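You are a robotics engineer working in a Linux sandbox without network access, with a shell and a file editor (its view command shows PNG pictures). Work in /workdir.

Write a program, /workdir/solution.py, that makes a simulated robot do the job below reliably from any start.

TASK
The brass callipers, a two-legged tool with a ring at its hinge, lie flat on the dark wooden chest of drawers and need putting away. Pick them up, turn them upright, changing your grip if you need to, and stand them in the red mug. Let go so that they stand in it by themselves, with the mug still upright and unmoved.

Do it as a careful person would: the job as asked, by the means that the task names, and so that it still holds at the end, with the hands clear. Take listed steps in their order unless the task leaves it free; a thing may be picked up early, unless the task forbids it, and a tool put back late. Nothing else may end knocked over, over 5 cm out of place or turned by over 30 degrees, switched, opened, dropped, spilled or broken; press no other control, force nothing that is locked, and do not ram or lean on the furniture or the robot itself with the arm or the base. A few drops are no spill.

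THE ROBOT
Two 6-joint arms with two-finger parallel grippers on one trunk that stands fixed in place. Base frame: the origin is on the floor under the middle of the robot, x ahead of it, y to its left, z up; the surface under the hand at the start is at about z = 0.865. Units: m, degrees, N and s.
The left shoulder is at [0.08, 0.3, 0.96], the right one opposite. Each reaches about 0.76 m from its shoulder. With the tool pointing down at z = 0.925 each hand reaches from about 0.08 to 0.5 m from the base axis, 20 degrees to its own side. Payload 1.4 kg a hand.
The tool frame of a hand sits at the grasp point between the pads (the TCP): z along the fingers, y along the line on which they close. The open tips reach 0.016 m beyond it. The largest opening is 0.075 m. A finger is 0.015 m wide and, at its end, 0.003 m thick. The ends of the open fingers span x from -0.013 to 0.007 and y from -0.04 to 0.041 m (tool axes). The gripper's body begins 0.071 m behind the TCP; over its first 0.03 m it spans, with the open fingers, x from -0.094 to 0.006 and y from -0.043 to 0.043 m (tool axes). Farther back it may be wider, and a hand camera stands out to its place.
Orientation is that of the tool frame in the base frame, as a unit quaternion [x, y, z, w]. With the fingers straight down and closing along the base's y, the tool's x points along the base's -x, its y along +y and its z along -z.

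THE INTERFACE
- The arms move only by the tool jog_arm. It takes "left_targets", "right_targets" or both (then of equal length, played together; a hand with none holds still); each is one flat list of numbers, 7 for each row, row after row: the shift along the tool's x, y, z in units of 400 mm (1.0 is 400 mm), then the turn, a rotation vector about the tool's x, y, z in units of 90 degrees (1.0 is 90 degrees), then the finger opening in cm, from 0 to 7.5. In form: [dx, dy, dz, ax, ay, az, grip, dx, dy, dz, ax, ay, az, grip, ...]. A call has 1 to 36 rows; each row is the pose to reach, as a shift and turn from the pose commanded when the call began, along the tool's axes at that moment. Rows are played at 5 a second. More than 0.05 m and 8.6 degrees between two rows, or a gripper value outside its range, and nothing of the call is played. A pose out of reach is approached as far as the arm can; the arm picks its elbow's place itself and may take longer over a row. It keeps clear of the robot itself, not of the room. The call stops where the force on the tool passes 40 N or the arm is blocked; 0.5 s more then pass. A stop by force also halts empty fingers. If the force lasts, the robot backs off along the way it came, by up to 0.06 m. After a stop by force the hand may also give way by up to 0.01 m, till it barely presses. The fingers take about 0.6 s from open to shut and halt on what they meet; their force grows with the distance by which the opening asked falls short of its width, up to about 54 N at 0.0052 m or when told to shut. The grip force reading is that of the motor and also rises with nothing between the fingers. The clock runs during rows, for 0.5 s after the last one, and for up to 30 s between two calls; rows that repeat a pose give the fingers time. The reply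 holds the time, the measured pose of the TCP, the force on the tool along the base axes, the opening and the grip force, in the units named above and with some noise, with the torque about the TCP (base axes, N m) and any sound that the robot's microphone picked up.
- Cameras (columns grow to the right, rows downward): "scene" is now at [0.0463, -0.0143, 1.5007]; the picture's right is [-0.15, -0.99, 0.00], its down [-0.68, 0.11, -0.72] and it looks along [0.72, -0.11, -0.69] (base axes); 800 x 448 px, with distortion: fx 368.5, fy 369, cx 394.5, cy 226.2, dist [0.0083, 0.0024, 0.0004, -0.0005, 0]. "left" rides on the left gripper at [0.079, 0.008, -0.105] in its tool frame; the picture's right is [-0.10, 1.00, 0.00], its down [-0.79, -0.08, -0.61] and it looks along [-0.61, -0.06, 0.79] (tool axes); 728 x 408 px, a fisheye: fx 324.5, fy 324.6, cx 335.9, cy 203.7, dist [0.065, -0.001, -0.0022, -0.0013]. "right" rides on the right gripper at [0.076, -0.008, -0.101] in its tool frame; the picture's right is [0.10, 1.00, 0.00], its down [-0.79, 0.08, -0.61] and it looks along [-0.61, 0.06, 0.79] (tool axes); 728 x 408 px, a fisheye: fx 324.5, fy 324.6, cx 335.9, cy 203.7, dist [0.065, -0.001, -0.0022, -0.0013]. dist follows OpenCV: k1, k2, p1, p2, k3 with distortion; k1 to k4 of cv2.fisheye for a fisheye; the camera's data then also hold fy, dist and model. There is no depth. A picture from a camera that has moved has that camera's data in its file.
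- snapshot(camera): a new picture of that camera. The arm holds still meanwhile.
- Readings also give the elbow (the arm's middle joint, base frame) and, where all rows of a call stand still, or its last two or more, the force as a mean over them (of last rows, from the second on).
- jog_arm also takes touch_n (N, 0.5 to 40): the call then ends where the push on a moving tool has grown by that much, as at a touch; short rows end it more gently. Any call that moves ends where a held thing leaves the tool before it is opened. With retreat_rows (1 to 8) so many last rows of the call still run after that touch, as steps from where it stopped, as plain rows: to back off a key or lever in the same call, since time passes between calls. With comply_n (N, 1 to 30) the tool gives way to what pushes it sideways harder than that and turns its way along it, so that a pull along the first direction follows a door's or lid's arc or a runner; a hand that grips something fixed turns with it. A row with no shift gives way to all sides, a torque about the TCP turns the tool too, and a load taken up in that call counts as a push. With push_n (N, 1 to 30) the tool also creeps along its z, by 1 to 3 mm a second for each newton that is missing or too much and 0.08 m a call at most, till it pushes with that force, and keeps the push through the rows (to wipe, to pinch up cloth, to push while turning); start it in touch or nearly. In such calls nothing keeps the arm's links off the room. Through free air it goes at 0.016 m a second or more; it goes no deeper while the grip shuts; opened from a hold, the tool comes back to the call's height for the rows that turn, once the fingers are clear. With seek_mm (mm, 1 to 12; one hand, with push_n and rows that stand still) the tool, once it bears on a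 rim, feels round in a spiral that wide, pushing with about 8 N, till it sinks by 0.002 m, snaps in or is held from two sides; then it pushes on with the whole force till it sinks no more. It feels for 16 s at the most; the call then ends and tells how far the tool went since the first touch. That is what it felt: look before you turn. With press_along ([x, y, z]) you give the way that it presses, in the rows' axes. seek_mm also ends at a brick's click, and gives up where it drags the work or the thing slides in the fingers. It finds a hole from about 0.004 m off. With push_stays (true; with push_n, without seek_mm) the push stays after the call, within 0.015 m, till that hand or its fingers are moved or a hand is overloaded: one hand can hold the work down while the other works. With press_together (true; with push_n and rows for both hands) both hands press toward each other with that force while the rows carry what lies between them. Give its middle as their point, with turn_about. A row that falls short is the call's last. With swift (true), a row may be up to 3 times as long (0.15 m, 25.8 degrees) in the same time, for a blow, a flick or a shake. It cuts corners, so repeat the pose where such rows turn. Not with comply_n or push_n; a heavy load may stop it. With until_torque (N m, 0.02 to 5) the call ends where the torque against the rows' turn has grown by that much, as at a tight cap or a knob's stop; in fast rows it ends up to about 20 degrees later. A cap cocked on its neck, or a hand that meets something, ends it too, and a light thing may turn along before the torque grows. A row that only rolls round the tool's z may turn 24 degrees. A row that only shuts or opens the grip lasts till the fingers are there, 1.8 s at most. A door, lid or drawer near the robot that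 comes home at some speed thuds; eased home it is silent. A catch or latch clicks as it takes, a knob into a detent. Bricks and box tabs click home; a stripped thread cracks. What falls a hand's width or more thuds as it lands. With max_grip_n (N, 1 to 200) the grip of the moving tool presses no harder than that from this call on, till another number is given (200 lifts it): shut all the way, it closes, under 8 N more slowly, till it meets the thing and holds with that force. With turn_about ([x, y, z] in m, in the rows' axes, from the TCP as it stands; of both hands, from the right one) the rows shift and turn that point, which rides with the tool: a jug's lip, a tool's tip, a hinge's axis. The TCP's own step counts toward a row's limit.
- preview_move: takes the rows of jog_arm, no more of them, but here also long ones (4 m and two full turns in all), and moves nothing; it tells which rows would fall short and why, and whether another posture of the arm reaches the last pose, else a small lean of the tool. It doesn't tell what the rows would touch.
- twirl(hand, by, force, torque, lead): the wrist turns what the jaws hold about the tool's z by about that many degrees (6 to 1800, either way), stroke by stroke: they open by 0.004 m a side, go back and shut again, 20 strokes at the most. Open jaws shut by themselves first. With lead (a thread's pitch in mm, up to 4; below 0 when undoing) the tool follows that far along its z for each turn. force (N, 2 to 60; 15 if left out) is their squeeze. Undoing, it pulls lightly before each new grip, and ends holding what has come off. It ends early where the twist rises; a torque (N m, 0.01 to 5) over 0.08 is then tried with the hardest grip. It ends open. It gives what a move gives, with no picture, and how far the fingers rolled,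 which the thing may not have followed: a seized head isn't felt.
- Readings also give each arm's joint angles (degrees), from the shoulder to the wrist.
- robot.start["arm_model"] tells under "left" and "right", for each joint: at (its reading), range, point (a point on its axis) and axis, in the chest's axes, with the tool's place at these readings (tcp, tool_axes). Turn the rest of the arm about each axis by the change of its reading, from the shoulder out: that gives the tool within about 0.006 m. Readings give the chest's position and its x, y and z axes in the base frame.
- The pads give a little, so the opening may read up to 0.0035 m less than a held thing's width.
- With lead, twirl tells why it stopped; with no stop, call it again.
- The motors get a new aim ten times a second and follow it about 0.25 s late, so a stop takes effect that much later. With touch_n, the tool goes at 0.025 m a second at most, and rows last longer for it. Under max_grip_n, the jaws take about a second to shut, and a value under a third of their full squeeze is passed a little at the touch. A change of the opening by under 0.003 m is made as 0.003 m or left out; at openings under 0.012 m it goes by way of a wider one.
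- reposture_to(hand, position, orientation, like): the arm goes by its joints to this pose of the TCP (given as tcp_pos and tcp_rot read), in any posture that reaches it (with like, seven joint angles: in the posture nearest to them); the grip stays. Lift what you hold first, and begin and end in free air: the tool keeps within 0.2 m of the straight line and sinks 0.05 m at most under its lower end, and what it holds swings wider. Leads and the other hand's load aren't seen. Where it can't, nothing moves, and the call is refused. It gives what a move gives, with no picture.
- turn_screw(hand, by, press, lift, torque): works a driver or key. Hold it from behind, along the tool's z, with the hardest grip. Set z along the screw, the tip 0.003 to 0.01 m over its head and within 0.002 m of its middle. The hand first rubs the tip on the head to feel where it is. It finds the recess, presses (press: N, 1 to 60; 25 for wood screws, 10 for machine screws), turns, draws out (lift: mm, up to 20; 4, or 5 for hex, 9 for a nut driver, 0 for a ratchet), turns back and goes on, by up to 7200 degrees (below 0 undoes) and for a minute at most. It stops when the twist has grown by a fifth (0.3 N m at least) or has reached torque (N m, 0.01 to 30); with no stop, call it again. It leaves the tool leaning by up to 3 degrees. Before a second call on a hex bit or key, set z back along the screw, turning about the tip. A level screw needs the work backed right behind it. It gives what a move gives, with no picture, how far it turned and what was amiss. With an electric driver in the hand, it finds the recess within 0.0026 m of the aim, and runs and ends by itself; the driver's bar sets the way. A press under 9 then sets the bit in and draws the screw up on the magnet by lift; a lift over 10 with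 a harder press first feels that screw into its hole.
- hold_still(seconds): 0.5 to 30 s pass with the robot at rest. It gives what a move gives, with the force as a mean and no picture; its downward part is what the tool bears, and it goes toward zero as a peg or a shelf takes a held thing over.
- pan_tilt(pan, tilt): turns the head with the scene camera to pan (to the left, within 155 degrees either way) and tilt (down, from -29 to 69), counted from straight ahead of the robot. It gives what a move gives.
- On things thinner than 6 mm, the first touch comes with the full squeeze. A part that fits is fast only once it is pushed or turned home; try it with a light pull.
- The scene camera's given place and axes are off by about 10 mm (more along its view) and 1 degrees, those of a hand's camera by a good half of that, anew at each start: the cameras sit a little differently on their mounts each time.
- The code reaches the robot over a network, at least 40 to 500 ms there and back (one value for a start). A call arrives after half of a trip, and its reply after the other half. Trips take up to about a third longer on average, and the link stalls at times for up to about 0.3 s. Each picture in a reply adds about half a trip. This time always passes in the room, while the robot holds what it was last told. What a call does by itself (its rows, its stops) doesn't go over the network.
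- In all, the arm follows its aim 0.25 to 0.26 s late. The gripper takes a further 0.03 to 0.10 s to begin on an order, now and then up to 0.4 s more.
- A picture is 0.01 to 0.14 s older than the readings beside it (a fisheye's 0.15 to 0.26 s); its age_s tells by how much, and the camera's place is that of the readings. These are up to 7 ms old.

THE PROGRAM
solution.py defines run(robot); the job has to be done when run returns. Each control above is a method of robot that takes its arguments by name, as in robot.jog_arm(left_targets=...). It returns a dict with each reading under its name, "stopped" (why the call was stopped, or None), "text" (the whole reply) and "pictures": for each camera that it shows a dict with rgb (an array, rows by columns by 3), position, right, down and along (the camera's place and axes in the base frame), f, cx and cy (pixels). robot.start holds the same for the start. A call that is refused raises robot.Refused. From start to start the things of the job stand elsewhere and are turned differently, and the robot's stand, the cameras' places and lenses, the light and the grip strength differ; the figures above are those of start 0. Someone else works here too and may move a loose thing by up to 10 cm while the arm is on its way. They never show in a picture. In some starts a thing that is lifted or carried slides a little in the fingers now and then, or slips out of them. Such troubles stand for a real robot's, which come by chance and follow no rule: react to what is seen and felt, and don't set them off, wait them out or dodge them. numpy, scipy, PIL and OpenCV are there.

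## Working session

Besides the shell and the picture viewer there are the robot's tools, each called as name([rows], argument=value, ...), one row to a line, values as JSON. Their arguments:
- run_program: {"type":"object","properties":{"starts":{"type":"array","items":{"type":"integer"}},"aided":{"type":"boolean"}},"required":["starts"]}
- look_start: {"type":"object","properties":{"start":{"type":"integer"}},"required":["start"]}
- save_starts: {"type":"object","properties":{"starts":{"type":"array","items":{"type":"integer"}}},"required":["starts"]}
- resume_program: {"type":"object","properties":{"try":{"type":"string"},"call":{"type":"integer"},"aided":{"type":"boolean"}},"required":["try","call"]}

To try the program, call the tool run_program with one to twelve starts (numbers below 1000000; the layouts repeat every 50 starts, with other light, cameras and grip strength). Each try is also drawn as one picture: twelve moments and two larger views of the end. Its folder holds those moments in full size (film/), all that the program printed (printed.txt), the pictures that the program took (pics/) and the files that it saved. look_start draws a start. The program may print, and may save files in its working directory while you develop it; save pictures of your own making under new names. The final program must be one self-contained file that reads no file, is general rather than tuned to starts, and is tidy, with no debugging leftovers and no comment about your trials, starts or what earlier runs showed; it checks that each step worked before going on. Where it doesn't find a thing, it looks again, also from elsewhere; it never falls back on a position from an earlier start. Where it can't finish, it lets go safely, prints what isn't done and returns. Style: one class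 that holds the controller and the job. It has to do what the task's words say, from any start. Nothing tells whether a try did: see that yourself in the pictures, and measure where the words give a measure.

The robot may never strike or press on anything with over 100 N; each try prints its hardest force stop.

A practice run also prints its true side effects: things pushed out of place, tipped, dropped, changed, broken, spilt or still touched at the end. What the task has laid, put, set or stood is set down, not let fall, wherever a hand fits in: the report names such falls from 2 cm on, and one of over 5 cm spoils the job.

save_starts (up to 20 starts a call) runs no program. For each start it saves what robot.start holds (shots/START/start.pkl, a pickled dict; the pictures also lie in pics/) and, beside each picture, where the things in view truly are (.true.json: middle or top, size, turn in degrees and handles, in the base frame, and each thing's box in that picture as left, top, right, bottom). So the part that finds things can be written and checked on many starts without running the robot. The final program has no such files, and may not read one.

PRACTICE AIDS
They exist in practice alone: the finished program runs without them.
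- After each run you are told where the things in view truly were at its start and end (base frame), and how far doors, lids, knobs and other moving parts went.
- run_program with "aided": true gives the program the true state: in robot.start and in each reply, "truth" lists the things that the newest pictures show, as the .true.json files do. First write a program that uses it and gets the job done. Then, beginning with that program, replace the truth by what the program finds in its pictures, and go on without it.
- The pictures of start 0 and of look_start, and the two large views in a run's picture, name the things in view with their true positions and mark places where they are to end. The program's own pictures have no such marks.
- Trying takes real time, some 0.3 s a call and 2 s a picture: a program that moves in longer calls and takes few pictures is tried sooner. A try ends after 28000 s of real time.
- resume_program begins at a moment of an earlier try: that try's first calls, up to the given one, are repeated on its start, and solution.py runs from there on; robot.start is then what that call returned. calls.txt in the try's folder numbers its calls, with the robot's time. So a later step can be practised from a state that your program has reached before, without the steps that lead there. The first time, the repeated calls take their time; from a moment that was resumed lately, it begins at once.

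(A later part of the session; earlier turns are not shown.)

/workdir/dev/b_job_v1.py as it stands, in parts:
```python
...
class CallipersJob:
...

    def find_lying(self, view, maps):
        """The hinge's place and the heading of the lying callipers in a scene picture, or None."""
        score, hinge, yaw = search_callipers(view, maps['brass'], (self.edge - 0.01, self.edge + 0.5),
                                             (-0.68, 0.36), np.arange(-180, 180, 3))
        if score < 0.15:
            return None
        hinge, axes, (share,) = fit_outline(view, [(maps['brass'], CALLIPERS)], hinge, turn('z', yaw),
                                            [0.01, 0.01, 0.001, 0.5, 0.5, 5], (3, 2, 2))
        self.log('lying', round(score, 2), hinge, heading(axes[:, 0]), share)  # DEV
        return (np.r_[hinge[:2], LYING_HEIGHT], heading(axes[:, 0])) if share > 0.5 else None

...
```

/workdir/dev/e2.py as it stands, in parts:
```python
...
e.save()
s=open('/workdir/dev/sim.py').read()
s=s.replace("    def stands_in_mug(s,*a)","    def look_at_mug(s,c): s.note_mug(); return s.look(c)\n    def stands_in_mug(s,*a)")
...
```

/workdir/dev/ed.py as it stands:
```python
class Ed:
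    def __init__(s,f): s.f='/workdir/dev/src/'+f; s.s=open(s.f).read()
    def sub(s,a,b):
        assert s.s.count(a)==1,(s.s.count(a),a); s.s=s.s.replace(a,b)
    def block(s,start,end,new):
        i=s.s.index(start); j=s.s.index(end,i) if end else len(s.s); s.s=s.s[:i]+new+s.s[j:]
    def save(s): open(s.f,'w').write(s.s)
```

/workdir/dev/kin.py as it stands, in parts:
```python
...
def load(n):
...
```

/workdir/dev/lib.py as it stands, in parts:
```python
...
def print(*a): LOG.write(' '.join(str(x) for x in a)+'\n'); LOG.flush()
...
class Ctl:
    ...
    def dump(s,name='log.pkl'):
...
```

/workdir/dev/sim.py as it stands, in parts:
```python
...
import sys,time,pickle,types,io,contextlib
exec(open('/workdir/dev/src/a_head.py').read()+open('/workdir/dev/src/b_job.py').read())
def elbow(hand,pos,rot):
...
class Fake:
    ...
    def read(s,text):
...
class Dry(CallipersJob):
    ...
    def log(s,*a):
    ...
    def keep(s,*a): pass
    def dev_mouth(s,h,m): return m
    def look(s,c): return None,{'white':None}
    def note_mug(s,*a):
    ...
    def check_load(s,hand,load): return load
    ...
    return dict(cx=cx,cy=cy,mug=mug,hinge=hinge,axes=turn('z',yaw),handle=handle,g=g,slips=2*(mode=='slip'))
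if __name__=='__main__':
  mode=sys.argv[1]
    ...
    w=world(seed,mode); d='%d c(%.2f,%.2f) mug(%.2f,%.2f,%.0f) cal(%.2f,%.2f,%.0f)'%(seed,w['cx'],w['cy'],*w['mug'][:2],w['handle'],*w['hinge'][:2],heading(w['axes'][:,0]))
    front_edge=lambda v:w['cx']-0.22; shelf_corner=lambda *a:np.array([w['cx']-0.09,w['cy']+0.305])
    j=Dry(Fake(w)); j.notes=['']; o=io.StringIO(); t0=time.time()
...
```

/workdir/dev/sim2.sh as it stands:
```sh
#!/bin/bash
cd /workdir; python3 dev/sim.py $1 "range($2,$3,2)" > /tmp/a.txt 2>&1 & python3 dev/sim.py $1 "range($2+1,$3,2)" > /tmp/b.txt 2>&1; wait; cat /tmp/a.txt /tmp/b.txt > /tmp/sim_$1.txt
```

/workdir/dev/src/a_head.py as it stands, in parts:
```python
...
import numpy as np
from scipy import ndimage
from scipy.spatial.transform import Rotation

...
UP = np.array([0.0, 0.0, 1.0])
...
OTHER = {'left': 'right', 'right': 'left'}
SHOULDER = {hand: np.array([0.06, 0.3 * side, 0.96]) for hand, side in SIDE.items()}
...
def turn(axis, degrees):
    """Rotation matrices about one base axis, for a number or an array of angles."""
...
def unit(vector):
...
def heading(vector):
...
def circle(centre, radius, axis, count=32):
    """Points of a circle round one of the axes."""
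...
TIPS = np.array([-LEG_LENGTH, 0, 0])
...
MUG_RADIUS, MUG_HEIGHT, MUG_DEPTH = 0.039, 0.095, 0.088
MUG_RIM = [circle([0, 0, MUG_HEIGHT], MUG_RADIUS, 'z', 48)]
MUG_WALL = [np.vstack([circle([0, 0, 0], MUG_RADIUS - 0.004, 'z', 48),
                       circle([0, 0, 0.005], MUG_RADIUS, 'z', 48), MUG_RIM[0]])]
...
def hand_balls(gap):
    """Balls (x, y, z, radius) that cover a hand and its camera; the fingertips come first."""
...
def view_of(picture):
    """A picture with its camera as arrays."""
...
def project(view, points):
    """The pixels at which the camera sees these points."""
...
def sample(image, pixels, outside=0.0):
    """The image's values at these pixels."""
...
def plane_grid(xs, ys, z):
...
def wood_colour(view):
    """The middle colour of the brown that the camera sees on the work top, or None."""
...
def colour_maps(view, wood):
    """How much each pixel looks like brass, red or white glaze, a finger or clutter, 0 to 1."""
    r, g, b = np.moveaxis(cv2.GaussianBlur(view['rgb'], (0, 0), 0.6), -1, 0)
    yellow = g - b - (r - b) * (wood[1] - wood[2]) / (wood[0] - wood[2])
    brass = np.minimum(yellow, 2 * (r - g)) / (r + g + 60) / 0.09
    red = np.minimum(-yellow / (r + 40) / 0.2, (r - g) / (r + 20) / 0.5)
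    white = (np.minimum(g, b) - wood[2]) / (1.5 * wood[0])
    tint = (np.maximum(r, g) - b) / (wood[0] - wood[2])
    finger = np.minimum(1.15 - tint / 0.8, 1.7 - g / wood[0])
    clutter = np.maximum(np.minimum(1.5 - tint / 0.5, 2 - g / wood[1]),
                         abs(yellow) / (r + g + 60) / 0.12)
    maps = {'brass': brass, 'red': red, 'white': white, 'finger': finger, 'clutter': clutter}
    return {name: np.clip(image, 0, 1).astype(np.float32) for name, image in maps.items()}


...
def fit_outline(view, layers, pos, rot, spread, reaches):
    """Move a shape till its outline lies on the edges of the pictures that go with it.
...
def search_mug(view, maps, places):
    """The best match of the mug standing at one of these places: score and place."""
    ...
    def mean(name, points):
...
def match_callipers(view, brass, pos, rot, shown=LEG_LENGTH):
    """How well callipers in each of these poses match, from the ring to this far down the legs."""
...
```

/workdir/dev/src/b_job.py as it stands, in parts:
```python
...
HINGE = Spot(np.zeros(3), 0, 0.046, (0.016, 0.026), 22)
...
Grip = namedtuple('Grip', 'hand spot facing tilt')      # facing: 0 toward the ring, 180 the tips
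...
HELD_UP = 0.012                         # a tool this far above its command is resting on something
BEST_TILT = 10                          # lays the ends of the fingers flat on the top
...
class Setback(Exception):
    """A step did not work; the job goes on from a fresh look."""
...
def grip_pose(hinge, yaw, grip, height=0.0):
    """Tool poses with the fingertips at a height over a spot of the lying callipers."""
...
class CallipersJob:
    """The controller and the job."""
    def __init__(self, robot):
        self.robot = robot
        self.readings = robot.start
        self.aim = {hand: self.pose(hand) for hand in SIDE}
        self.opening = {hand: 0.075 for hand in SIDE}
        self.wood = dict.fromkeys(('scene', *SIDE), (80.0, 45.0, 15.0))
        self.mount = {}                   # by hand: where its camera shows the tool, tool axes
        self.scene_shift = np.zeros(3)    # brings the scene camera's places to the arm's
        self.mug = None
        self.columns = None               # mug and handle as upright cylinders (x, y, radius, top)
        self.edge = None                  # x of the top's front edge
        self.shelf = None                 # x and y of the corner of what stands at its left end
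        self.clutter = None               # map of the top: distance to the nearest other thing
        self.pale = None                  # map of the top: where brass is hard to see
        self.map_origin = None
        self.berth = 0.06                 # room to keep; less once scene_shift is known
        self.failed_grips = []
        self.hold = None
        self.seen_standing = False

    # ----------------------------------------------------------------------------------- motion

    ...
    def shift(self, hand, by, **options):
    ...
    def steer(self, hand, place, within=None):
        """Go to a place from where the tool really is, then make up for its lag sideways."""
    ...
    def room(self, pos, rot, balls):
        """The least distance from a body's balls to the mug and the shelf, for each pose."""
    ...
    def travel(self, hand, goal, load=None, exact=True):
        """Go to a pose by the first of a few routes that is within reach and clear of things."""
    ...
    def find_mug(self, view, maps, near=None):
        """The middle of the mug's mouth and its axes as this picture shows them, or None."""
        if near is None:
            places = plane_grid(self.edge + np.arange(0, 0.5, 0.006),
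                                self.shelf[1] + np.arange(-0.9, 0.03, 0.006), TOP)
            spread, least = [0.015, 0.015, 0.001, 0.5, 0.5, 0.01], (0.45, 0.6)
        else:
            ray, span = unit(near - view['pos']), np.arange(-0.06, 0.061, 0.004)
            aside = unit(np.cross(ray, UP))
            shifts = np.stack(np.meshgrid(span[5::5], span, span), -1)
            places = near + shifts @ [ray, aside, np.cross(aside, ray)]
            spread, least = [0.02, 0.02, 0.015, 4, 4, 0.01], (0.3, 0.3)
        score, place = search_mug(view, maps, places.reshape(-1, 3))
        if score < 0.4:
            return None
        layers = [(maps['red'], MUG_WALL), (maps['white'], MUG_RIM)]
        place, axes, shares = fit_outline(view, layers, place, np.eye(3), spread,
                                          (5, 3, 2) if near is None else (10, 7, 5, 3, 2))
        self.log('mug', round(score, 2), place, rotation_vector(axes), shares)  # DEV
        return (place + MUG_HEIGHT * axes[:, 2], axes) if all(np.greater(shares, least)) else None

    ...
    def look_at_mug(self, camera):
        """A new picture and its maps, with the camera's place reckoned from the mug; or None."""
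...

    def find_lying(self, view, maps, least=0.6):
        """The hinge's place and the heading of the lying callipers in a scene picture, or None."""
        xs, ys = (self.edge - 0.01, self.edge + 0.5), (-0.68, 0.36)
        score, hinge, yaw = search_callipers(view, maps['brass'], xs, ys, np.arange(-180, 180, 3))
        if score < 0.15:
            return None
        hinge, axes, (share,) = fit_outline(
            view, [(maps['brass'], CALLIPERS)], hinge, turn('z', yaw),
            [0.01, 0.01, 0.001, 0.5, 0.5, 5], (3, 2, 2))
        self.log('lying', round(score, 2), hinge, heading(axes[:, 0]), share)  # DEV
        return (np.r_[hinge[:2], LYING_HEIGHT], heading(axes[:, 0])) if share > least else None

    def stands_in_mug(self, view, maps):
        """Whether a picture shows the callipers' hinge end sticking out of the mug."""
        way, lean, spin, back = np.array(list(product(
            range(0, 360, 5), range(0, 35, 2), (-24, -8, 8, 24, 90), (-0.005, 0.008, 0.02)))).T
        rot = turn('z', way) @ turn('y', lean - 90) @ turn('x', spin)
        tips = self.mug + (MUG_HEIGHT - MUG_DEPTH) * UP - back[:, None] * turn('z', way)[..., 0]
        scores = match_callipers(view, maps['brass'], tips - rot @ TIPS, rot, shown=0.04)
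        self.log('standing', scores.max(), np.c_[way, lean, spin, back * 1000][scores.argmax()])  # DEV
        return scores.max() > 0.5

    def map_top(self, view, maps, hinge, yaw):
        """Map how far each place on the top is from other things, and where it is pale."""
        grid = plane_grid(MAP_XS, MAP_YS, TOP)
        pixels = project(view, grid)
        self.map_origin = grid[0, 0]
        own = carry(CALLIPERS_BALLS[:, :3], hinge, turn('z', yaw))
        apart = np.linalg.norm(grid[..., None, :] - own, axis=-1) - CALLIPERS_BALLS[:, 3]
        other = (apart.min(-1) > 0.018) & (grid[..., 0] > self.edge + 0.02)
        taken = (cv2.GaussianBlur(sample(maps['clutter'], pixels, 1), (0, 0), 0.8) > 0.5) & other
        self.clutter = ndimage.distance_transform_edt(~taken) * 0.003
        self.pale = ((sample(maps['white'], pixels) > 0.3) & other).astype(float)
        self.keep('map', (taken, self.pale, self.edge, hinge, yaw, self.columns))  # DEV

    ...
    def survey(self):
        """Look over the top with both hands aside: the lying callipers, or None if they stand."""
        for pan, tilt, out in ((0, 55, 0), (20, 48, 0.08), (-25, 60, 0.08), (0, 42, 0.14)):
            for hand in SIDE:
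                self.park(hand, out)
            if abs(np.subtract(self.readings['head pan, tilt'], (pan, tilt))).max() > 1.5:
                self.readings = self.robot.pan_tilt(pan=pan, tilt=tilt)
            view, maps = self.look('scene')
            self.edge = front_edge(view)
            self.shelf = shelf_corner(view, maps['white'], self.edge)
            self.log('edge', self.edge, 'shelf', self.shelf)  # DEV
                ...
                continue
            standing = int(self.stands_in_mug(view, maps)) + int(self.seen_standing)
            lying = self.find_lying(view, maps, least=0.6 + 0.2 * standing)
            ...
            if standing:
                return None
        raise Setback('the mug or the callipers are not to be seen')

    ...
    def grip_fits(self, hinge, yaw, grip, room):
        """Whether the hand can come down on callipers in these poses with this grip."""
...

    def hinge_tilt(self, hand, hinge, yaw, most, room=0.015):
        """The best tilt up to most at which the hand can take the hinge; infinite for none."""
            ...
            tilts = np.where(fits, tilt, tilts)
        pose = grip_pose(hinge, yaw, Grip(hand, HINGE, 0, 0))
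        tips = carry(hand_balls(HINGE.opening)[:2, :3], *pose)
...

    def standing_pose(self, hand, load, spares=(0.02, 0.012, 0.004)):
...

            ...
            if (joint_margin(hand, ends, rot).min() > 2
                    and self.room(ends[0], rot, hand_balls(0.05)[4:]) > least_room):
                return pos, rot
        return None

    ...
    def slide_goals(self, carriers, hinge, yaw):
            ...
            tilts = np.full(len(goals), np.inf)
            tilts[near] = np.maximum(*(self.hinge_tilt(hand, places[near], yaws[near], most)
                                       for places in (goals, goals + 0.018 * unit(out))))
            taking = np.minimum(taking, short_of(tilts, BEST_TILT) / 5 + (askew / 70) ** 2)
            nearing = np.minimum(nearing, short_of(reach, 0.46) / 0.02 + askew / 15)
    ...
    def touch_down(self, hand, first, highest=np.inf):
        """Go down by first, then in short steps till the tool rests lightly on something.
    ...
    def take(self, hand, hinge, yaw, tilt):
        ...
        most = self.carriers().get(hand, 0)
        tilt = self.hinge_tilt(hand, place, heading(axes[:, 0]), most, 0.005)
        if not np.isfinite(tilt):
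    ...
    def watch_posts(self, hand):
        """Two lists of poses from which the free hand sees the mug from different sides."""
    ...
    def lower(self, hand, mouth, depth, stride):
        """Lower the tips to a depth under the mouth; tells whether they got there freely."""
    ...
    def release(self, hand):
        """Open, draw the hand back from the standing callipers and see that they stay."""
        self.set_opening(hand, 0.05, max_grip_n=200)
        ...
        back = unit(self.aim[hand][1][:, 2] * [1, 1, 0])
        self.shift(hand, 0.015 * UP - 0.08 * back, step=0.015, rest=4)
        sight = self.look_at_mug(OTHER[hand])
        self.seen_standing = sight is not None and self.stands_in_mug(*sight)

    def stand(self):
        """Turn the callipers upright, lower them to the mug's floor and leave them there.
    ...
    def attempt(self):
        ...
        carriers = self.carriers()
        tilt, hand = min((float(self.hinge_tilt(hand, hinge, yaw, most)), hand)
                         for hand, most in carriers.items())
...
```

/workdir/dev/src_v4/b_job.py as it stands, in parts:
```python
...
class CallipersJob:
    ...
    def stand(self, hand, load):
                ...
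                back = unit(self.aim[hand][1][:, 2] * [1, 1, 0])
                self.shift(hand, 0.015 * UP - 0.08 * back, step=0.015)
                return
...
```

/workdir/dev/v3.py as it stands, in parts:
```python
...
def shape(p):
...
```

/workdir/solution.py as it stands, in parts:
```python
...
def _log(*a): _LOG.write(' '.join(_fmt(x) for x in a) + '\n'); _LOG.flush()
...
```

```bash
cd /workdir; grep -n -A45 "SETBACK the callipers are not" runs/021_start5/log.txt | grep -v " r at" | cut -c1-150; echo; tail -42 runs/021_start1/log.txt | grep -E "snap|standing|lying|pan"| cut -c1-130
```

```text
50:SETBACK the callipers are not where they were seen
53-#34 snap scene [0.479, -0.053, 0.87] y-72 t90 [0.518, 0.141]
54-edge 0.356 shelf [0.486, 0.25]
55-mug 0.940 [0.5203, 0.1511, 0.8651] [18.0, 43.4, 0.0]mm (0.665, 0.992)
56-standing 0.282 [10.0, 30.0, 90.0, 8.0]
57-lying 0.610 [0.5143, -0.036, 0.87] 18.058 0.984
59-#36 snap scene [0.479, -0.053, 0.87] y-72 t90 [0.518, 0.141]
60-mug 0.930 [0.5203, 0.1512, 0.8651] [46.5, 26.8, -0.0]mm (0.633, 0.992)
61-#37 snap right [0.479, -0.053, 0.87] y-72 t90 [0.518, 0.141]
62-inspect 0.850 [0.5153, -0.0351, 0.8712] [0.0626, 0.5688, 0.5362] 0.961
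63-agree [1.8, 0.5, 0.0]mm 0.537
64-SETBACK the hinge is out of reach
66-#39 snap scene [0.479, -0.053, 0.87] y-72 t90 [0.518, 0.141]
67-edge 0.357 shelf [0.487, 0.252]
68-mug 0.930 [0.522, 0.1515, 0.8651] [3.9, 38.3, 0.0]mm (0.653, 1.000)
69-standing 0.297 [10.0, 20.0, 90.0, -5.0]
70-lying 0.600 [0.516, -0.0355, 0.87] 18.095 0.987
72-#41 snap scene [0.479, -0.053, 0.87] y-72 t90 [0.518, 0.141]
73-mug 0.920 [0.5221, 0.1516, 0.8651] [26.9, 28.5, 0.0]mm (0.652, 0.997)
74-#42 snap right [0.479, -0.053, 0.87] y-72 t90 [0.518, 0.141]
75-inspect 0.850 [0.5154, -0.035, 0.8711] [0.074, 0.5389, 0.4987] 0.965
76-agree [0.2, 0.2, 0.0]mm 0.500
77-SETBACK the hinge is out of reach
79-#44 snap scene [0.479, -0.053, 0.87] y-72 t90 [0.518, 0.141]
80-edge 0.357 shelf [0.487, 0.252]
81-mug 0.920 [0.5224, 0.1517, 0.865] [38.8, 26.1, 0.0]mm (0.653, 0.999)
82-standing 0.308 [10.0, 20.0, 90.0, -5.0]
83-lying 0.600 [0.5159, -0.0354, 0.87] 18.107 0.986
85-#46 snap scene [0.479, -0.053, 0.87] y-72 t90 [0.518, 0.141]
86-mug 0.920 [0.5222, 0.1518, 0.8651] [22.1, 38.0, 0.0]mm (0.652, 0.983)
87-#47 snap right [0.479, -0.053, 0.87] y-72 t90 [0.518, 0.141]
88-inspect 0.850 [0.5154, -0.0351, 0.8712] [0.2879, 0.548, 0.4621] 0.972
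89-agree [0.3, -0.3, 0.0]mm 0.464
90-SETBACK the hinge is out of reach
92-#49 snap scene [0.479, -0.053, 0.87] y-72 t90 [0.518, 0.141]
93-edge 0.358 shelf [0.488, 0.252]
94-mug 0.930 [0.5226, 0.1515, 0.8651] [27.0, 37.8, 0.0]mm (0.653, 1.000)
95-standing 0.304 [10.0, 20.0, 90.0, -5.0]

#120 pan_tilt {'pan': 20, 'tilt': 48}
#121 snap scene [0.447, 0.148, 0.956] y-12 t28 [0.442, 0.122]
standing 0.420 [90.0, 16.0, 24.0, -5.0]
#122 pan_tilt {'pan': -25, 'tilt': 60}
#123 snap scene [0.447, 0.148, 0.956] y-12 t28 [0.442, 0.122]
standing 0.495 [120.0, 12.0, 8.0, -5.0]
lying 0.180 [0.689, 0.3154, 0.87] 15.724 0.487
#126 pan_tilt {'pan': 0, 'tilt': 42}
#127 snap scene [0.447, 0.148, 0.956] y-12 t28 [0.442, 0.122]
standing 0.461 [60.0, 34.0, 90.0, -5.0]
#130 pan_tilt {'pan': 0, 'tilt': 55}
#131 snap scene [0.447, 0.148, 0.956] y-12 t28 [0.442, 0.122]
standing 0.445 [100.0, 14.0, 24.0, -5.0]
#134 pan_tilt {'pan': 20, 'tilt': 48}
#135 snap scene [0.447, 0.148, 0.956] y-12 t28 [0.442, 0.122]
standing 0.445 [90.0, 16.0, 24.0, -5.0]
#136 pan_tilt {'pan': -25, 'tilt': 60}
#137 snap scene [0.447, 0.148, 0.956] y-12 t28 [0.442, 0.122]
standing 0.508 [100.0, 14.0, 24.0, -5.0]
lying 0.180 [0.6919, 0.3156, 0.87] 15.805 0.518
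```

```bash
cd /workdir; cat > dev/v14.py <<'E'
import os; os.environ['OMP_NUM_THREADS']=os.environ['OPENBLAS_NUM_THREADS']='1'
import sys; sys.path.insert(0,'/workdir/dev')
from v9 import *
from scipy.signal import find_peaks
np.set_printoptions(suppress=True,linewidth=170,precision=2)
def warm_of(view):
    r,g,b=np.moveaxis(cv2.GaussianBlur(view['rgb'],(0,0),0.6),-1,0); return (r-b)/(r+15)
for run,off,pic,p,R,mug,wood,pose in pickle.load(open('/tmp/inmouth.pkl','rb')):
    v=view_of(pic); v['pos'],v['rot']=p,R; m=colour_maps(v,wood); w=warm_of(v)
    ahead=unit((mug-p)*[1,1,0]); aside=np.cross(ahead,UP); mouth=mug+MUG_HEIGHT*UP
    axis=pose[1]@np.array([-1,0,0.]); axis=axis*np.sign(axis[2]); axis=unit(axis+0.18*pose[1][:,2])
    across=np.arange(-0.034,0.0341,0.001)[:,None,None]
    prof=np.median(sample(w,project(v,mouth+across*aside+np.arange(0,0.0061,0.0015)[:,None]*axis)),1)
    pk,pr=find_peaks(prof,prominence=0.05)
    ang=np.arange(-70,71,2); wall=mouth+(MUG_RADIUS*turn('z',heading(-ahead)+ang)[...,0])[:,None]-np.arange(0.004,0.011,0.002)[:,None]*UP
    o=sample(m['brass'],project(v,wall)).mean(1).max(); o2=(1-sample(m['red'],project(v,wall))).mean(1).max()
    print(run,'%+.0f'%(off*1000),pk-34,pr['prominences'],'wall %.2f %.2f'%(o,o2),'apart %.0f'%(44*abs(pose[1][:,1]@aside)))
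E
python3 dev/v14.py
cat > dev/v15.py <<'E'
import os; os.environ['OMP_NUM_THREADS']=os.environ['OPENBLAS_NUM_THREADS']='1'
import sys,re; sys.path.insert(0,'/workdir/dev')
from v9 import *
D=[]
for d in sorted(glob.glob('/workdir/runs/01[5-9]*')+glob.glob('/workdir/runs/02*')):
    if '020_start122' in d: continue
    S={x['n']:x for t,x in pickle.load(open(d+'/keep.pkl','rb')) if t=='snap'}; wood={}; T={}
    for l in open(d+'/log.txt'):
        if ' snap ' in l:
            s=S[int(l.split()[0][1:])]; T.update({t['name']:t for t in s['truth'] or []})
        if l.startswith('mug'): ml=l
        if l.startswith('standing'):
            v=view_of(s['picture']); w=wood_colour(v)
            if w is None: w=np.array([80,45,15.])
            m=colour_maps(v,w); p=np.array(eval(re.findall(r'\[[^\]]*\]',ml)[0]))
            g=plane_grid(np.arange(-.05,.051,.005),np.arange(-.05,.051,.005),0).reshape(-1,3)
            _,p=search_mug(v,m,p+g)
            p,ax,sh=fit_outline(v,[(m['red'],MUG_WALL),(m['white'],MUG_RIM)],p,np.eye(3),[0.015,0.015,0.001,.5,.5,.01] if s['camera']=='scene' else [0.02,0.02,0.015,4,4,0.01],(10,7,5,3,2))
            v['pos']=(v['pos']-p)@ax; v['rot']=ax.T@v['rot']
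            D.append(dict(run=d[-12:],n=s['n'],cam=s['camera'],pic=s['picture'],pos=v['pos'],rot=v['rot'],wood=w,score=float(l.split()[1]),standing=T['brass map callipers']['tilt']<60))
pickle.dump(D,open('/tmp/stand.pkl','wb')); print(len(D))
E
python3 dev/v15.py
```

```text
s/021_start1 +0 [-20   2] [0.46 0.61] wall 0.00 0.27 apart 15
s/021_start1 +24 [-31 -27  -8] [0.05 0.4  0.55] wall 0.67 1.00 apart 14
s/021_start1 -24 [-28  -9] [0.1  0.46] wall 0.00 0.28 apart 15
021_start103 +0 [-23  13] [0.57 0.63] wall 0.00 0.15 apart 32
021_start103 +24 [-7] [0.64] wall 0.00 0.17 apart 32
021_start103 -24 [-5] [0.63] wall 0.00 0.19 apart 32
021_start109 +0 [-17   7] [0.71 0.49] wall 0.00 0.56 apart 18
021_start109 +24 [-32  -7] [0.15 0.66] wall 0.68 1.00 apart 18
021_start109 -24 [-29  -6] [0.07 0.66] wall 0.00 0.59 apart 19
021_start110 +0 [-17   5] [0.51 0.57] wall 0.00 0.26 apart 17
021_start110 +24 [-28  -5  12] [0.42 0.48 0.09] wall 0.80 1.00 apart 17
021_start110 -24 [-28  -5  12] [0.07 0.46 0.1 ] wall 0.00 0.24 apart 17
021_start113 +0 [-29 -13   1] [0.13 0.6  0.65] wall 0.00 0.43 apart 9
021_start113 +24 [-22  -5] [0.53 0.63] wall 0.93 1.00 apart 9
021_start113 -24 [-29  -6] [0.12 0.63] wall 0.00 0.41 apart 9
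021_start122 +0 [-26   8] [0.58 0.49] wall 0.00 0.10 apart 32
021_start122 +24 [-10] [0.59] wall 0.00 0.12 apart 32
021_start122 -24 [-9] [0.59] wall 0.00 0.12 apart 32
/021_start16 +0 [-22   8] [0.53 0.55] wall 0.00 0.20 apart 28
/021_start16 +24 [-8] [0.57] wall 0.54 1.00 apart 28
/021_start16 -24 [-7] [0.56] wall 0.00 0.22 apart 28
/021_start20 +0 [-19  13] [0.58 0.53] wall 0.00 0.16 apart 33
/021_start20 +24 [-5] [0.61] wall 0.23 0.95 apart 32
/021_start20 -24 [-1] [0.57] wall 0.00 0.37 apart 32
/021_start24 +0 [-30 -17   4] [0.1  0.48 0.76] wall 0.00 0.26 apart 16
/021_start24 +24 [-29 -23  -5] [0.54 0.11 0.77] wall 0.64 1.00 apart 16
/021_start24 -24 [-29  -3] [0.07 0.55] wall 0.00 0.26 apart 16
s/021_start5 +0 [-24 -19   2] [0.06 0.43 0.64] wall 0.00 0.34 apart 20
s/021_start5 +24 [-29 -10] [0.16 0.6 ] wall 0.75 1.00 apart 20
s/021_start5 -24 [-27 -11] [0.16 0.48] wall 0.00 0.42 apart 20
287
```

```bash
cd /workdir; cat > dev/v16.py <<'E'
import os; os.environ['OMP_NUM_THREADS']=os.environ['OPENBLAS_NUM_THREADS']='1'
import sys,re; sys.path.insert(0,'/workdir/dev')
from v9 import *
np.set_printoptions(suppress=True,linewidth=170,precision=2)
D=pickle.load(open('/tmp/stand.pkl','rb')); R={}
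for x in D:
    v=view_of(x['pic']); v['pos'],v['rot']=x['pos'],x['rot']; m=colour_maps(v,x['wood'])
    r,g,b=np.moveaxis(cv2.GaussianBlur(v['rgb'],(0,0),0.6),-1,0); warm=(r-b)/(r+15)
    disc=np.vstack([circle([0,0,MUG_HEIGHT],rad,'z',int(rad*3000)) for rad in np.arange(0.004,0.0301,0.002)])
    w=sample(warm,project(v,disc)); bb=sample(m['brass'],project(v,disc))
    R.setdefault((x['cam']=='scene',x['standing']),[]).append((x['score'],np.percentile(w,92)-np.percentile(w,25),np.percentile(bb,92)-np.percentile(bb,25),np.mean(w>np.percentile(w,25)+0.25)))
for k,a in R.items(): print(k,len(a)); print(np.percentile(a,[0,5,50,95,100],axis=0))
E
python3 dev/v16.py
cat > dev/v17.py <<'E'
import glob,re,numpy as np
E=[]
for d in sorted(glob.glob('/workdir/runs/01[5-9]*')+glob.glob('/workdir/runs/02*')):
    L=[l for l in open(d+'/log.txt')]
    for i,l in enumerate(L):
        if l.startswith('follow') and ' at ' in L[i+1] and ' at ' in L[i+2] and ' at ' in L[i-2]:
            f=lambda l:(float(l.split()[6]),float(l.split()[10]))
            z0,l0=f(L[i-2]); pz=float(l.split(',')[2].split(']')[0])*1000; seq=[]; j=i+1
            while ' at ' in L[j] and len(seq)<9:
                seq.append(f(L[j])); j+=1
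                if len(seq)>2 and seq[-1][1]<seq[-2][1]-2.5 and abs(seq[-1][0]-seq[-2][0])<2.5: break
            E.append((z0-min(s[0] for s in seq),l0,seq[0][0]-z0,seq[0][1],seq[1][1],max(s[1] for s in seq),len(seq)))
print(len(E)); print(np.percentile(E,[0,5,25,50,75,95,100],axis=0).round(1))
E
python3 dev/v17.py
```

```text
(True, False) 169
[[0.04 0.05 0.   0.  ]
 [0.06 0.07 0.03 0.  ]
 [0.2  0.12 0.06 0.  ]
 [0.36 0.27 0.16 0.13]
 [0.49 0.31 0.17 0.2 ]]
(True, True) 65
[[0.34 0.26 0.25 0.13]
 [0.39 0.31 0.32 0.22]
 [0.57 0.53 0.48 0.44]
 [0.68 0.6  0.69 0.55]
 [0.69 0.69 0.74 0.63]]
(False, True) 53
[[0.45 0.05 0.03 0.  ]
 [0.54 0.1  0.07 0.03]
 [0.66 0.58 0.5  0.16]
 [0.93 0.72 0.92 0.39]
 [0.98 0.77 0.99 0.43]]Traceback (most recent call last):
  File "/workdir/dev/v17.py", line 10, in <module>
    seq.append(f(L[j])); j+=1
               ~^^^^^^
  File "/workdir/dev/v17.py", line 7, in <lambda>
    f=lambda l:(float(l.split()[6]),float(l.split()[10]))
                ~~~~~^^^^^^^^^^^^^^
ValueError: could not convert string to float: 'hand):'
```

```bash
cd /workdir; cat >> dev/v16.py <<'E'
for k,a in R.items():
    a=np.array(a)
    for w in (1,2): s=np.sort(a[:,0]+w*a[:,2]); print(k,w,s[:5],s[-5:])
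E
python3 dev/v16.py | tail -6; sed -i "s/while ' at ' in L\[j\] and/while ' r at ' in L[j] and/" dev/v17.py; python3 dev/v17.py
```

```text
(True, False) 1 [0.05 0.06 0.06 0.06 0.07] [0.51 0.51 0.52 0.52 0.53]
(True, False) 2 [0.05 0.06 0.06 0.06 0.08] [0.61 0.62 0.62 0.63 0.65]
(True, True) 1 [0.68 0.69 0.7  0.71 0.77] [1.32 1.34 1.36 1.38 1.38]
(True, True) 2 [1.01 1.01 1.03 1.05 1.05] [2.03 2.03 2.04 2.07 2.12]
(False, True) 1 [0.64 0.64 0.65 0.67 0.73] [1.62 1.63 1.69 1.69 1.77]
(False, True) 2 [0.67 0.69 0.74 0.77 0.79] [2.44 2.55 2.55 2.61 2.7 ]Traceback (most recent call last):
  File "/workdir/dev/v17.py", line 12, in <module>
    E.append((z0-min(s[0] for s in seq),l0,seq[0][0]-z0,seq[0][1],seq[1][1],max(s[1] for s in seq),len(seq)))
                 ~~~^^^^^^^^^^^^^^^^^^^
ValueError: min() iterable argument is empty
```

```bash
cd /workdir; sed -i "s/and ' at ' in L\[i+1\] and ' at ' in L\[i+2\]/and ' r at ' in L[i+1] and ' r at ' in L[i+2]/" dev/v17.py; python3 dev/v17.py; grep -h -A7 "^follow" runs/021_start1{,6,09}/log.txt | cut -c1-70 | grep -v snap | head -50
```

```text
169
[[  1.7 -11.  -14.4 -10.   -4.   -1.    2. ]
 [  4.6  -7.  -13.   -9.    0.    3.4   4. ]
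 [ 10.6   0.   -7.5  -7.    8.   11.    4. ]
 [ 14.2   3.   -0.5  -1.   11.   14.    4. ]
 [ 16.6   4.    0.4   3.   15.   18.    4. ]
 [ 18.3   6.    4.7   5.   23.2  26.2   8. ]
 [ 21.9  30.   13.5  31.   51.   54.    9. ]]
follow 0.710 [0.6199, -0.1209, 0.8704] [6.0, 1.3, 3.8]mm [0.474, 0.765
#19 t40 r at 524 -137 890.8 lag -0 1 3 r0.9 g33.7 
#20 t41 r at 526 -137 882.5 lag 1 1 17 r1.1 g33.7 
#21 t42 r at 525 -137 882.2 lag 1 1 21 r1.4 g33.7 
#22 t43 r at 524 -137 885.9 lag -0 1 9 r1.0 g33.7 
#23 t45 r at 526 -136 882.9 lag 1 2 6 r0.7 g7.9 
#24 t49 r at 442 -192 883.2 lag 11 8 6 r3.0 g7.9 
#25 t50 r at 432 -200 883.0 lag 13 7 6 r3.2 g7.9 
--
follow 0.830 [0.5102, -0.183, 0.8723] [-5.6, 4.4, 0.5]mm [0.0959, -0.5
#38 t64 r at 505 -186 887.7 lag -2 -2 -9 r1.2 g45.9 
#39 t65 r at 507 -187 881.9 lag -0 -2 7 r0.6 g45.9 
#40 t66 r at 507 -187 881.7 lag -0 -3 11 r0.6 g45.9 
#41 t66 r at 506 -187 882.0 lag -1 -2 5 r0.6 g45.9 
follow 0.830 [0.512, -0.1828, 0.8712] [1.8, 0.2, 0.1]mm [0.3079, -0.35
miss [-2.4, 4.7, 0.5]mm
#43 t68 r at 506 -188 882.2 lag -1 -3 5 r0.7 g20.8 
#44 t70 r at 507 -187 926.8 lag -0 -2 0 r0.7 g20.8 
gripped [0.7, -0.2, 0.6]mm [-2.2, -0.4, 3.3] 0.492
#46 t73 r at 506 -182 1052.7 lag -1 2 -2 r0.9 g20.8 
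--
follow 0.850 [0.6134, -0.0596, 0.8818] [5.2, -8.1, 5.7]mm [0.6763, -0.
#20 t38 r at 530 -79 899.4 lag -0 0 4 r0.7 g34.3 
#21 t40 r at 531 -79 888.2 lag 1 1 15 r1.1 g34.3 
#22 t41 r at 531 -79 887.9 lag 0 1 19 r1.4 g34.3 
#23 t42 r at 529 -79 891.6 lag -2 0 9 r0.9 g34.3 
#24 t44 r at 531 -77 888.2 lag -0 3 5 r0.9 g7.8 
#25 t48 r at 429 -124 887.4 lag 7 5 4 r1.6 g7.8 
#26 t50 r at 424 -128 887.5 lag 8 7 5 r2.0 g7.8 
--
follow 0.810 [0.502, -0.1122, 0.874] [1.2, -5.4, 0.1]mm [0.1236, -0.65
#41 t71 r at 498 -112 898.3 lag -1 1 -7 r1.0 g45.6 
#42 t73 r at 498 -112 885.6 lag -1 1 2 r0.4 g45.6 
#43 t74 r at 498 -112 885.5 lag -1 1 6 r0.2 g45.6 
#44 t75 r at 498 -112 885.6 lag -2 1 2 r0.2 g45.6 
follow 0.820 [0.5005, -0.1137, 0.8747] [-1.5, -1.5, -0.2]mm [0.1496, -
miss [1.1, -1.5, -0.1]mm
#46 t77 r at 498 -112 885.5 lag -2 1 2 r0.4 g20.7 
#47 t79 r at 500 -112 934.6 lag -0 0 1 r0.5 g20.7 
gripped [0.9, 0.4, 0.6]mm [1.0978, -1.3307, -1.4592] 0.446
#49 t84 r at 497 -111 1053.0 lag -3 2 -2 r0.7 g20.7 
--
follow 0.930 [0.6691, -0.0742, 0.8614] [5.0, 7.4, -1.7]mm [0.3989, 0.6
#21 t49 r at 584 -93 899.2 lag -3 -2 -0 r0.7 g34.3 
#22 t50 r at 592 -89 894.2 lag 5 1 17 r2.4 g34.3 
#23 t52 r at 587 -91 879.5 lag 0 -0 6 r0.6 g34.3 
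#24 t53 r at 588 -91 879.5 lag 1 -0 10 r0.8 g34.3 
#25 t54 r at 588 -91 879.2 lag 1 -0 5 r0.5 g34.3 
#26 t56 r at 589 -91 879.1 lag 1 -0 5 r0.6 g7.9 
#27 t60 r at 451 -156 876.6 lag 4 3 2 r0.7 g7.9 
```

```bash
cd /workdir; cat > dev/e6.py <<'E'
import sys; sys.path.insert(0,'/workdir/dev')
from ed import Ed
a=Ed('a_head.py')
a.sub('from scipy import ndimage\n','from scipy import ndimage, signal\n')
a.sub('''    maps = {'brass': brass, 'red': red, 'white': white, 'finger': finger, 'clutter': clutter}
''','''    maps = {'brass': brass, 'red': red, 'white': white, 'finger': finger, 'clutter': clutter,
            'warm': (r - b) / (r + 15)}
''')
a.sub('"""How much each pixel looks like brass, red or white glaze, a finger or clutter, 0 to 1."""','"""How much each pixel looks like brass, red or white glaze, a finger and so on, 0 to 1."""')
a.s+='''

def legs_in_mouth(view, maps, mug, axes):
    """Whether both legs cross the white of the mug's mouth and neither hangs before its wall."""
    mouth = mug + MUG_HEIGHT * UP
    back = unit((view['pos'] - mug) * [1, 1, 0])
    aside = np.cross(UP, back)
    band = (mouth + np.arange(-0.034, 0.0341, 0.001)[:, None, None] * aside
            + np.arange(0, 0.0061, 0.0015)[:, None] * axes[:, 0])
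    profile = np.median(sample(maps['warm'], project(view, band)), 1)
    legs = len(signal.find_peaks(profile, prominence=0.28)[0])
    wall = (mouth + MUG_RADIUS * (turn('z', np.arange(-70, 71, 2)) @ back)[:, None]
            - np.arange(0.004, 0.011, 0.002)[:, None] * UP)
    outside = sample(maps['brass'], project(view, wall)).mean(1).max() > 0.3
    one_behind_the_other = abs(axes[:, 1] @ aside) < 0.25
    return legs >= (1 if one_behind_the_other else 2) and not outside


def stands_in_mug(view, maps, mug):
    """Whether the picture shows brass in the mug's mouth and the hinge end sticking out of it."""
    way, lean, spin, back = np.array(list(product(
        range(0, 360, 5), range(0, 35, 2), (-24, -8, 8, 24, 90), (-0.005, 0.008, 0.02)))).T
    rot = turn('z', way) @ turn('y', lean - 90) @ turn('x', spin)
    tips = mug + (MUG_HEIGHT - MUG_DEPTH) * UP - back[:, None] * turn('z', way)[..., 0]
    above = match_callipers(view, maps['brass'], tips - rot @ TIPS, rot, shown=0.04).max()
    span = np.arange(-0.03, 0.0301, 0.002)
    grid = plane_grid(span, span, MUG_HEIGHT)
    mouth = mug + grid[np.hypot(grid[..., 0], grid[..., 1]) < 0.03]
    dull, bright = np.percentile(sample(maps['brass'], project(view, mouth)), (25, 92))
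    CallipersJob.log('standing', above + 1.5 * (bright - dull), above)  # DEV
    return above + 1.5 * (bright - dull) > 0.7
'''
a.save()
b=Ed('b_job.py')
b.sub("        self.seen_standing = False\n\n    # ---","\n    # ---")
b.block('    def stands_in_mug(','    def map_top(','')
b.sub("def find_lying(self, view, maps, least=0.6):","def find_lying(self, view, maps):")
b.sub("if share > least else None","if share > 0.65 else None")
b.block('            standing = int(',"        raise Setback('the mug or the callipers are not",'''            if stands_in_mug(view, maps, self.mug):
                return None
            lying = self.find_lying(view, maps)
            if lying is not None:
                self.map_top(view, maps, *lying)
                return lying
''')
b.sub("(0.45, 0.6)","(0.42, 0.5)")
b.sub('''        sight = self.look_at_mug(OTHER[hand])
        self.seen_standing = sight is not None and self.stands_in_mug(*sight)
''','')
b.sub('"""Open, draw the hand back from the standing callipers and see that they stay."""','"""Open and draw the hand back from the standing callipers."""')
b.sub("step=0.015, rest=4)","step=0.015)")
b.block('    def hinge_tilt(','        pose = grip_pose(hinge, yaw, Grip(hand, HINGE, 0, 0))','''    def hinge_tilt(self, hand, hinge, yaw, most, spare, room=0.015):
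        """The best tilt up to most for taking the hinge with reach to spare; infinite for none."""
        farther = hinge + spare * unit((hinge - SHOULDER[hand]) * [1, 1, 0])
        tilts = np.full(np.shape(yaw), np.inf)
        for tilt in sorted(range(2, most + 1, 2), key=lambda tilt: -abs(tilt - BEST_TILT + 0.5)):
            grip = Grip(hand, HINGE, 0, tilt)
            fits = self.grip_fits(hinge, yaw, grip, room) & self.grip_fits(farther, yaw, grip, 0)
            tilts = np.where(fits, tilt, tilts)
''')
b.sub('''            tilts[near] = np.maximum(*(self.hinge_tilt(hand, places[near], yaws[near], most)
                                       for places in (goals, goals + 0.018 * unit(out))))
''','''            tilts[near] = self.hinge_tilt(hand, goals[near], yaws[near], most, spare=0.02)
''')
b.sub("most, 0.005)","most, spare=0, room=0.005)")
b.sub("self.hinge_tilt(hand, hinge, yaw, most)), hand)","self.hinge_tilt(hand, hinge, yaw, most, spare=0.005)), hand)")
b.sub('''                    and self.room(ends[0], rot, hand_balls(0.05)[4:]) > least_room):
''','''                    and self.room(ends[0], rot, hand_balls(0.05)[4:]) > least_room
                    and (least_room < 0.01 or self.room(self.mug, turn('z', way), RING_AT_REST) > 0)):
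'''.replace("(least_room < 0.01 or self.room(self.mug, turn('z', way), RING_AT_REST) > 0)","self.room(self.mug, turn('z', way), RING_AT_REST) > 3 * least_room - 0.07"))
b.save()
E
grep -n "least_room" dev/src/b_job.py
```

```text
431:        for spare, least_room, lean, way in product(spares, (0.025, 0.015, 0.006), (11, 7), ways):
438:                    and self.room(ends[0], rot, hand_balls(0.05)[4:]) > least_room):
```

```bash
cd /workdir; python3 - <<'E'
s=open('dev/e6.py').read()
i=s.index("b.sub('''                    and self.room(ends[0]")
s=s[:i]+'''b.sub("""                    and self.room(ends[0], rot, hand_balls(0.05)[4:]) > least_room):
""","""                    and self.room(ends[0], rot, hand_balls(0.05)[4:]) > hand_room
                    and self.room(self.mug, turn('z', way), RING_AT_REST) > ring_room):
""")
b.sub("""        for spare, least_room, lean, way in product(spares, (0.025, 0.015, 0.006), (11, 7), ways):
""","""        rooms = ((0.025, 0), (0.015, 0), (0.015, -np.inf), (0.006, -np.inf))
        for spare, (hand_room, ring_room), lean, way in product(spares, rooms, (11, 7), ways):
""")
b.sub("""point above level.  Some reach is left to spare.
""","""point above level.  Some reach is left to spare, and
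        where it can be, the ring comes to rest clear of the shelf.
""")
b.sub("""BEST_TILT = 10 ""","""RING_AT_REST = np.array([[0.064, 0, 0.16, 0.012]])      # as a ball, from under the mug's middle
BEST_TILT = 10 """)
b.sub("def touch_down(self, hand, first, highest=np.inf):","def touch_down(self, hand, first, highest=0.0):")
b.sub("(height < highest or lag > HELD_UP)","(height < highest or lag > 0.008)")
b.sub("""            self.shift(hand, (above - self.pose(hand)[0]) * [1, 1, 0], exact=False)
            self.touch_down(hand, 0.022)
""","""            height = self.pose(hand)[0][2]
            self.shift(hand, (above - self.pose(hand)[0]) * [1, 1, 0], exact=False)
            self.touch_down(hand, self.aim[hand][0][2] - height + 0.015)
""")
b.sub("""            mouth = self.dev_mouth(hand, mouth)  # DEV
""","")
b.sub("""            if (self.lower(hand, mouth, 0.02, 0.012) and self.check_load(hand, load) is load
""","""            if (self.lower(hand, mouth, 0.03, 0.012) and self.check_load(hand, load) is load
                    and self.sees_legs_inside(OTHER[hand], self.pose(hand)[1] @ load[1])
""")
b.sub("""    def release(self, hand):
""","""    def sees_legs_inside(self, hand, axes):
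        \\"\\"\\"Whether the free hand's camera shows that both legs have gone into the mouth.\\"\\"\\"
        for post in self.watch_posts(hand)[1][:2]:
            self.travel(hand, post, exact=False)
            sight = self.look_at_mug(hand)
            if sight and legs_in_mouth(*sight, self.mug, axes):
                return True
            self.log('TROUBLE legs not seen inside')  # DEV
        return False

    def release(self, hand):
""")
b.save()
c=Ed('c_dev.py'); c.block('\\ndef _dev_mouth',None,''); c.save()
'''
open('dev/e6.py','w').write(s)
E
python3 dev/e6.py && dev/build.sh; python3 - <<'E'
s=open('/workdir/dev/sim.py').read()
s=s.replace("    def dev_mouth(s,h,m): return m\n","")
s=s.replace("    front_edge=lambda","    stands_in_mug=lambda *a: w['axes'][2,0]>0.8; legs_in_mouth=lambda *a: True\n    front_edge=lambda")
open('/workdir/dev/sim.py','w').write(s)
E
for m in base cal mug; do dev/sim2.sh $m 0 40; echo $m; cut -c1-4 /tmp/sim_$m.txt | sort | uniq -c; grep -v "^ok" /tmp/sim_$m.txt | cut -c1-260 | head -5; done; awk 'length>100 && !/# DEV/' dev/src/a_head.py dev/src/b_job.py
```

```text
1420 solution.py
base
     40 ok  
cal
      1 OK* 
     39 ok  
OK*  30 c(0.52,-0.02) mug(0.37,0.12,213) cal(0.56,0.06,16)  | l [-90, 20] f0 t6 ->[0.42, 0.01] yaw 56 (2.1) | left lean 11 grip 10 posts (45, 42)/(90, 33) ['the left arm fell short'] 8s
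mug
      1 FAIL
     39 ok  
FAIL 13 c(0.62,-0.12) mug(0.67,0.14,94) cal(0.66,-0.12,0)  ['the mug is out of reach'] 3s
```

```bash
cd /workdir; cat > /tmp/tr.py <<'E'
import sys,traceback; sys.argv=['x','cal','[30]']
src=open('/workdir/dev/sim.py').read().replace("if __name__=='__main__':","""_m=CallipersJob.move
def mv(s,*a,**k):
    try: _m(s,*a,**k)
    except Setback: traceback.print_stack(limit=5,file=sys.stderr); raise
CallipersJob.move=mv
if 1:""")
exec(src)
E
python3 /tmp/tr.py 2>&1 | cut -c1-150 | tail -12; dev/sim2.sh slip 0 40; cut -c1-4 /tmp/sim_slip.txt | sort | uniq -c; grep FAIL /tmp/sim_slip.txt | cut -c1-330; grep -o "\['.*'\]" /tmp/sim_slip.txt | sort | uniq -c
```

```text
  File "<string>", line 1348, in attempt
  File "<string>", line 1329, in stand
  File "<string>", line 1312, in release
  File "<string>", line 583, in shift
  File "<string>", line 89, in mv
OK*  30 c(0.52,-0.02) mug(0.37,0.12,213) cal(0.56,0.06,16)  | l [-90, 20] f0 t6 ->[0.42, 0.01] yaw 56 (2.1) | left lean 11 grip 10 posts (45, 42)/(90,
      1 FAIL
     39 OK* 
FAIL 18 c(0.62,-0.07) mug(0.57,0.05,30) cal(0.66,-0.07,0)  | r [-90, -20] f0 t22 ->[0.51, -0.13] yaw 30 (2.9) | SLIP(0.57,-0.08,24) | r [-75, 18] f0 t6 ->[0.51, -0.14] yaw 54 (1.2) | SLIP(0.60,-0.07,105) ['no way to bring the callipers within reach', 'slip'] 14s
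      1 ['no way to bring the callipers within reach', 'slip']
     39 ['slip']
```

```bash
cd /workdir; python3 - <<'E'
import sys; sys.path.insert(0,'/workdir/dev')
from ed import Ed
b=Ed('b_job.py'); b.sub("0.08 * back, step=0.015)","0.08 * back, step=0.015, exact=False)"); b.save()
E
dev/build.sh; cat >> solution.py <<'E'
_line_up = CallipersJob.line_up
def _spoiled(self, hand, load):
    mouth, load = _line_up(self, hand, load)
    if not hasattr(self, 'spoiled'):
        self.spoiled = 0.024 * (1 if int(self.mug[0] * 1e5) % 2 else -1); _log('TROUBLE injected', self.spoiled)
        mouth = mouth + self.spoiled * self.pose(hand)[1][:, 1] * [1, 1, 0]
        self.steer(hand, mouth + 0.03 * UP, 0.0012)
    return mouth, load
CallipersJob.line_up = _spoiled
E
```

```text
1420 solution.py
```

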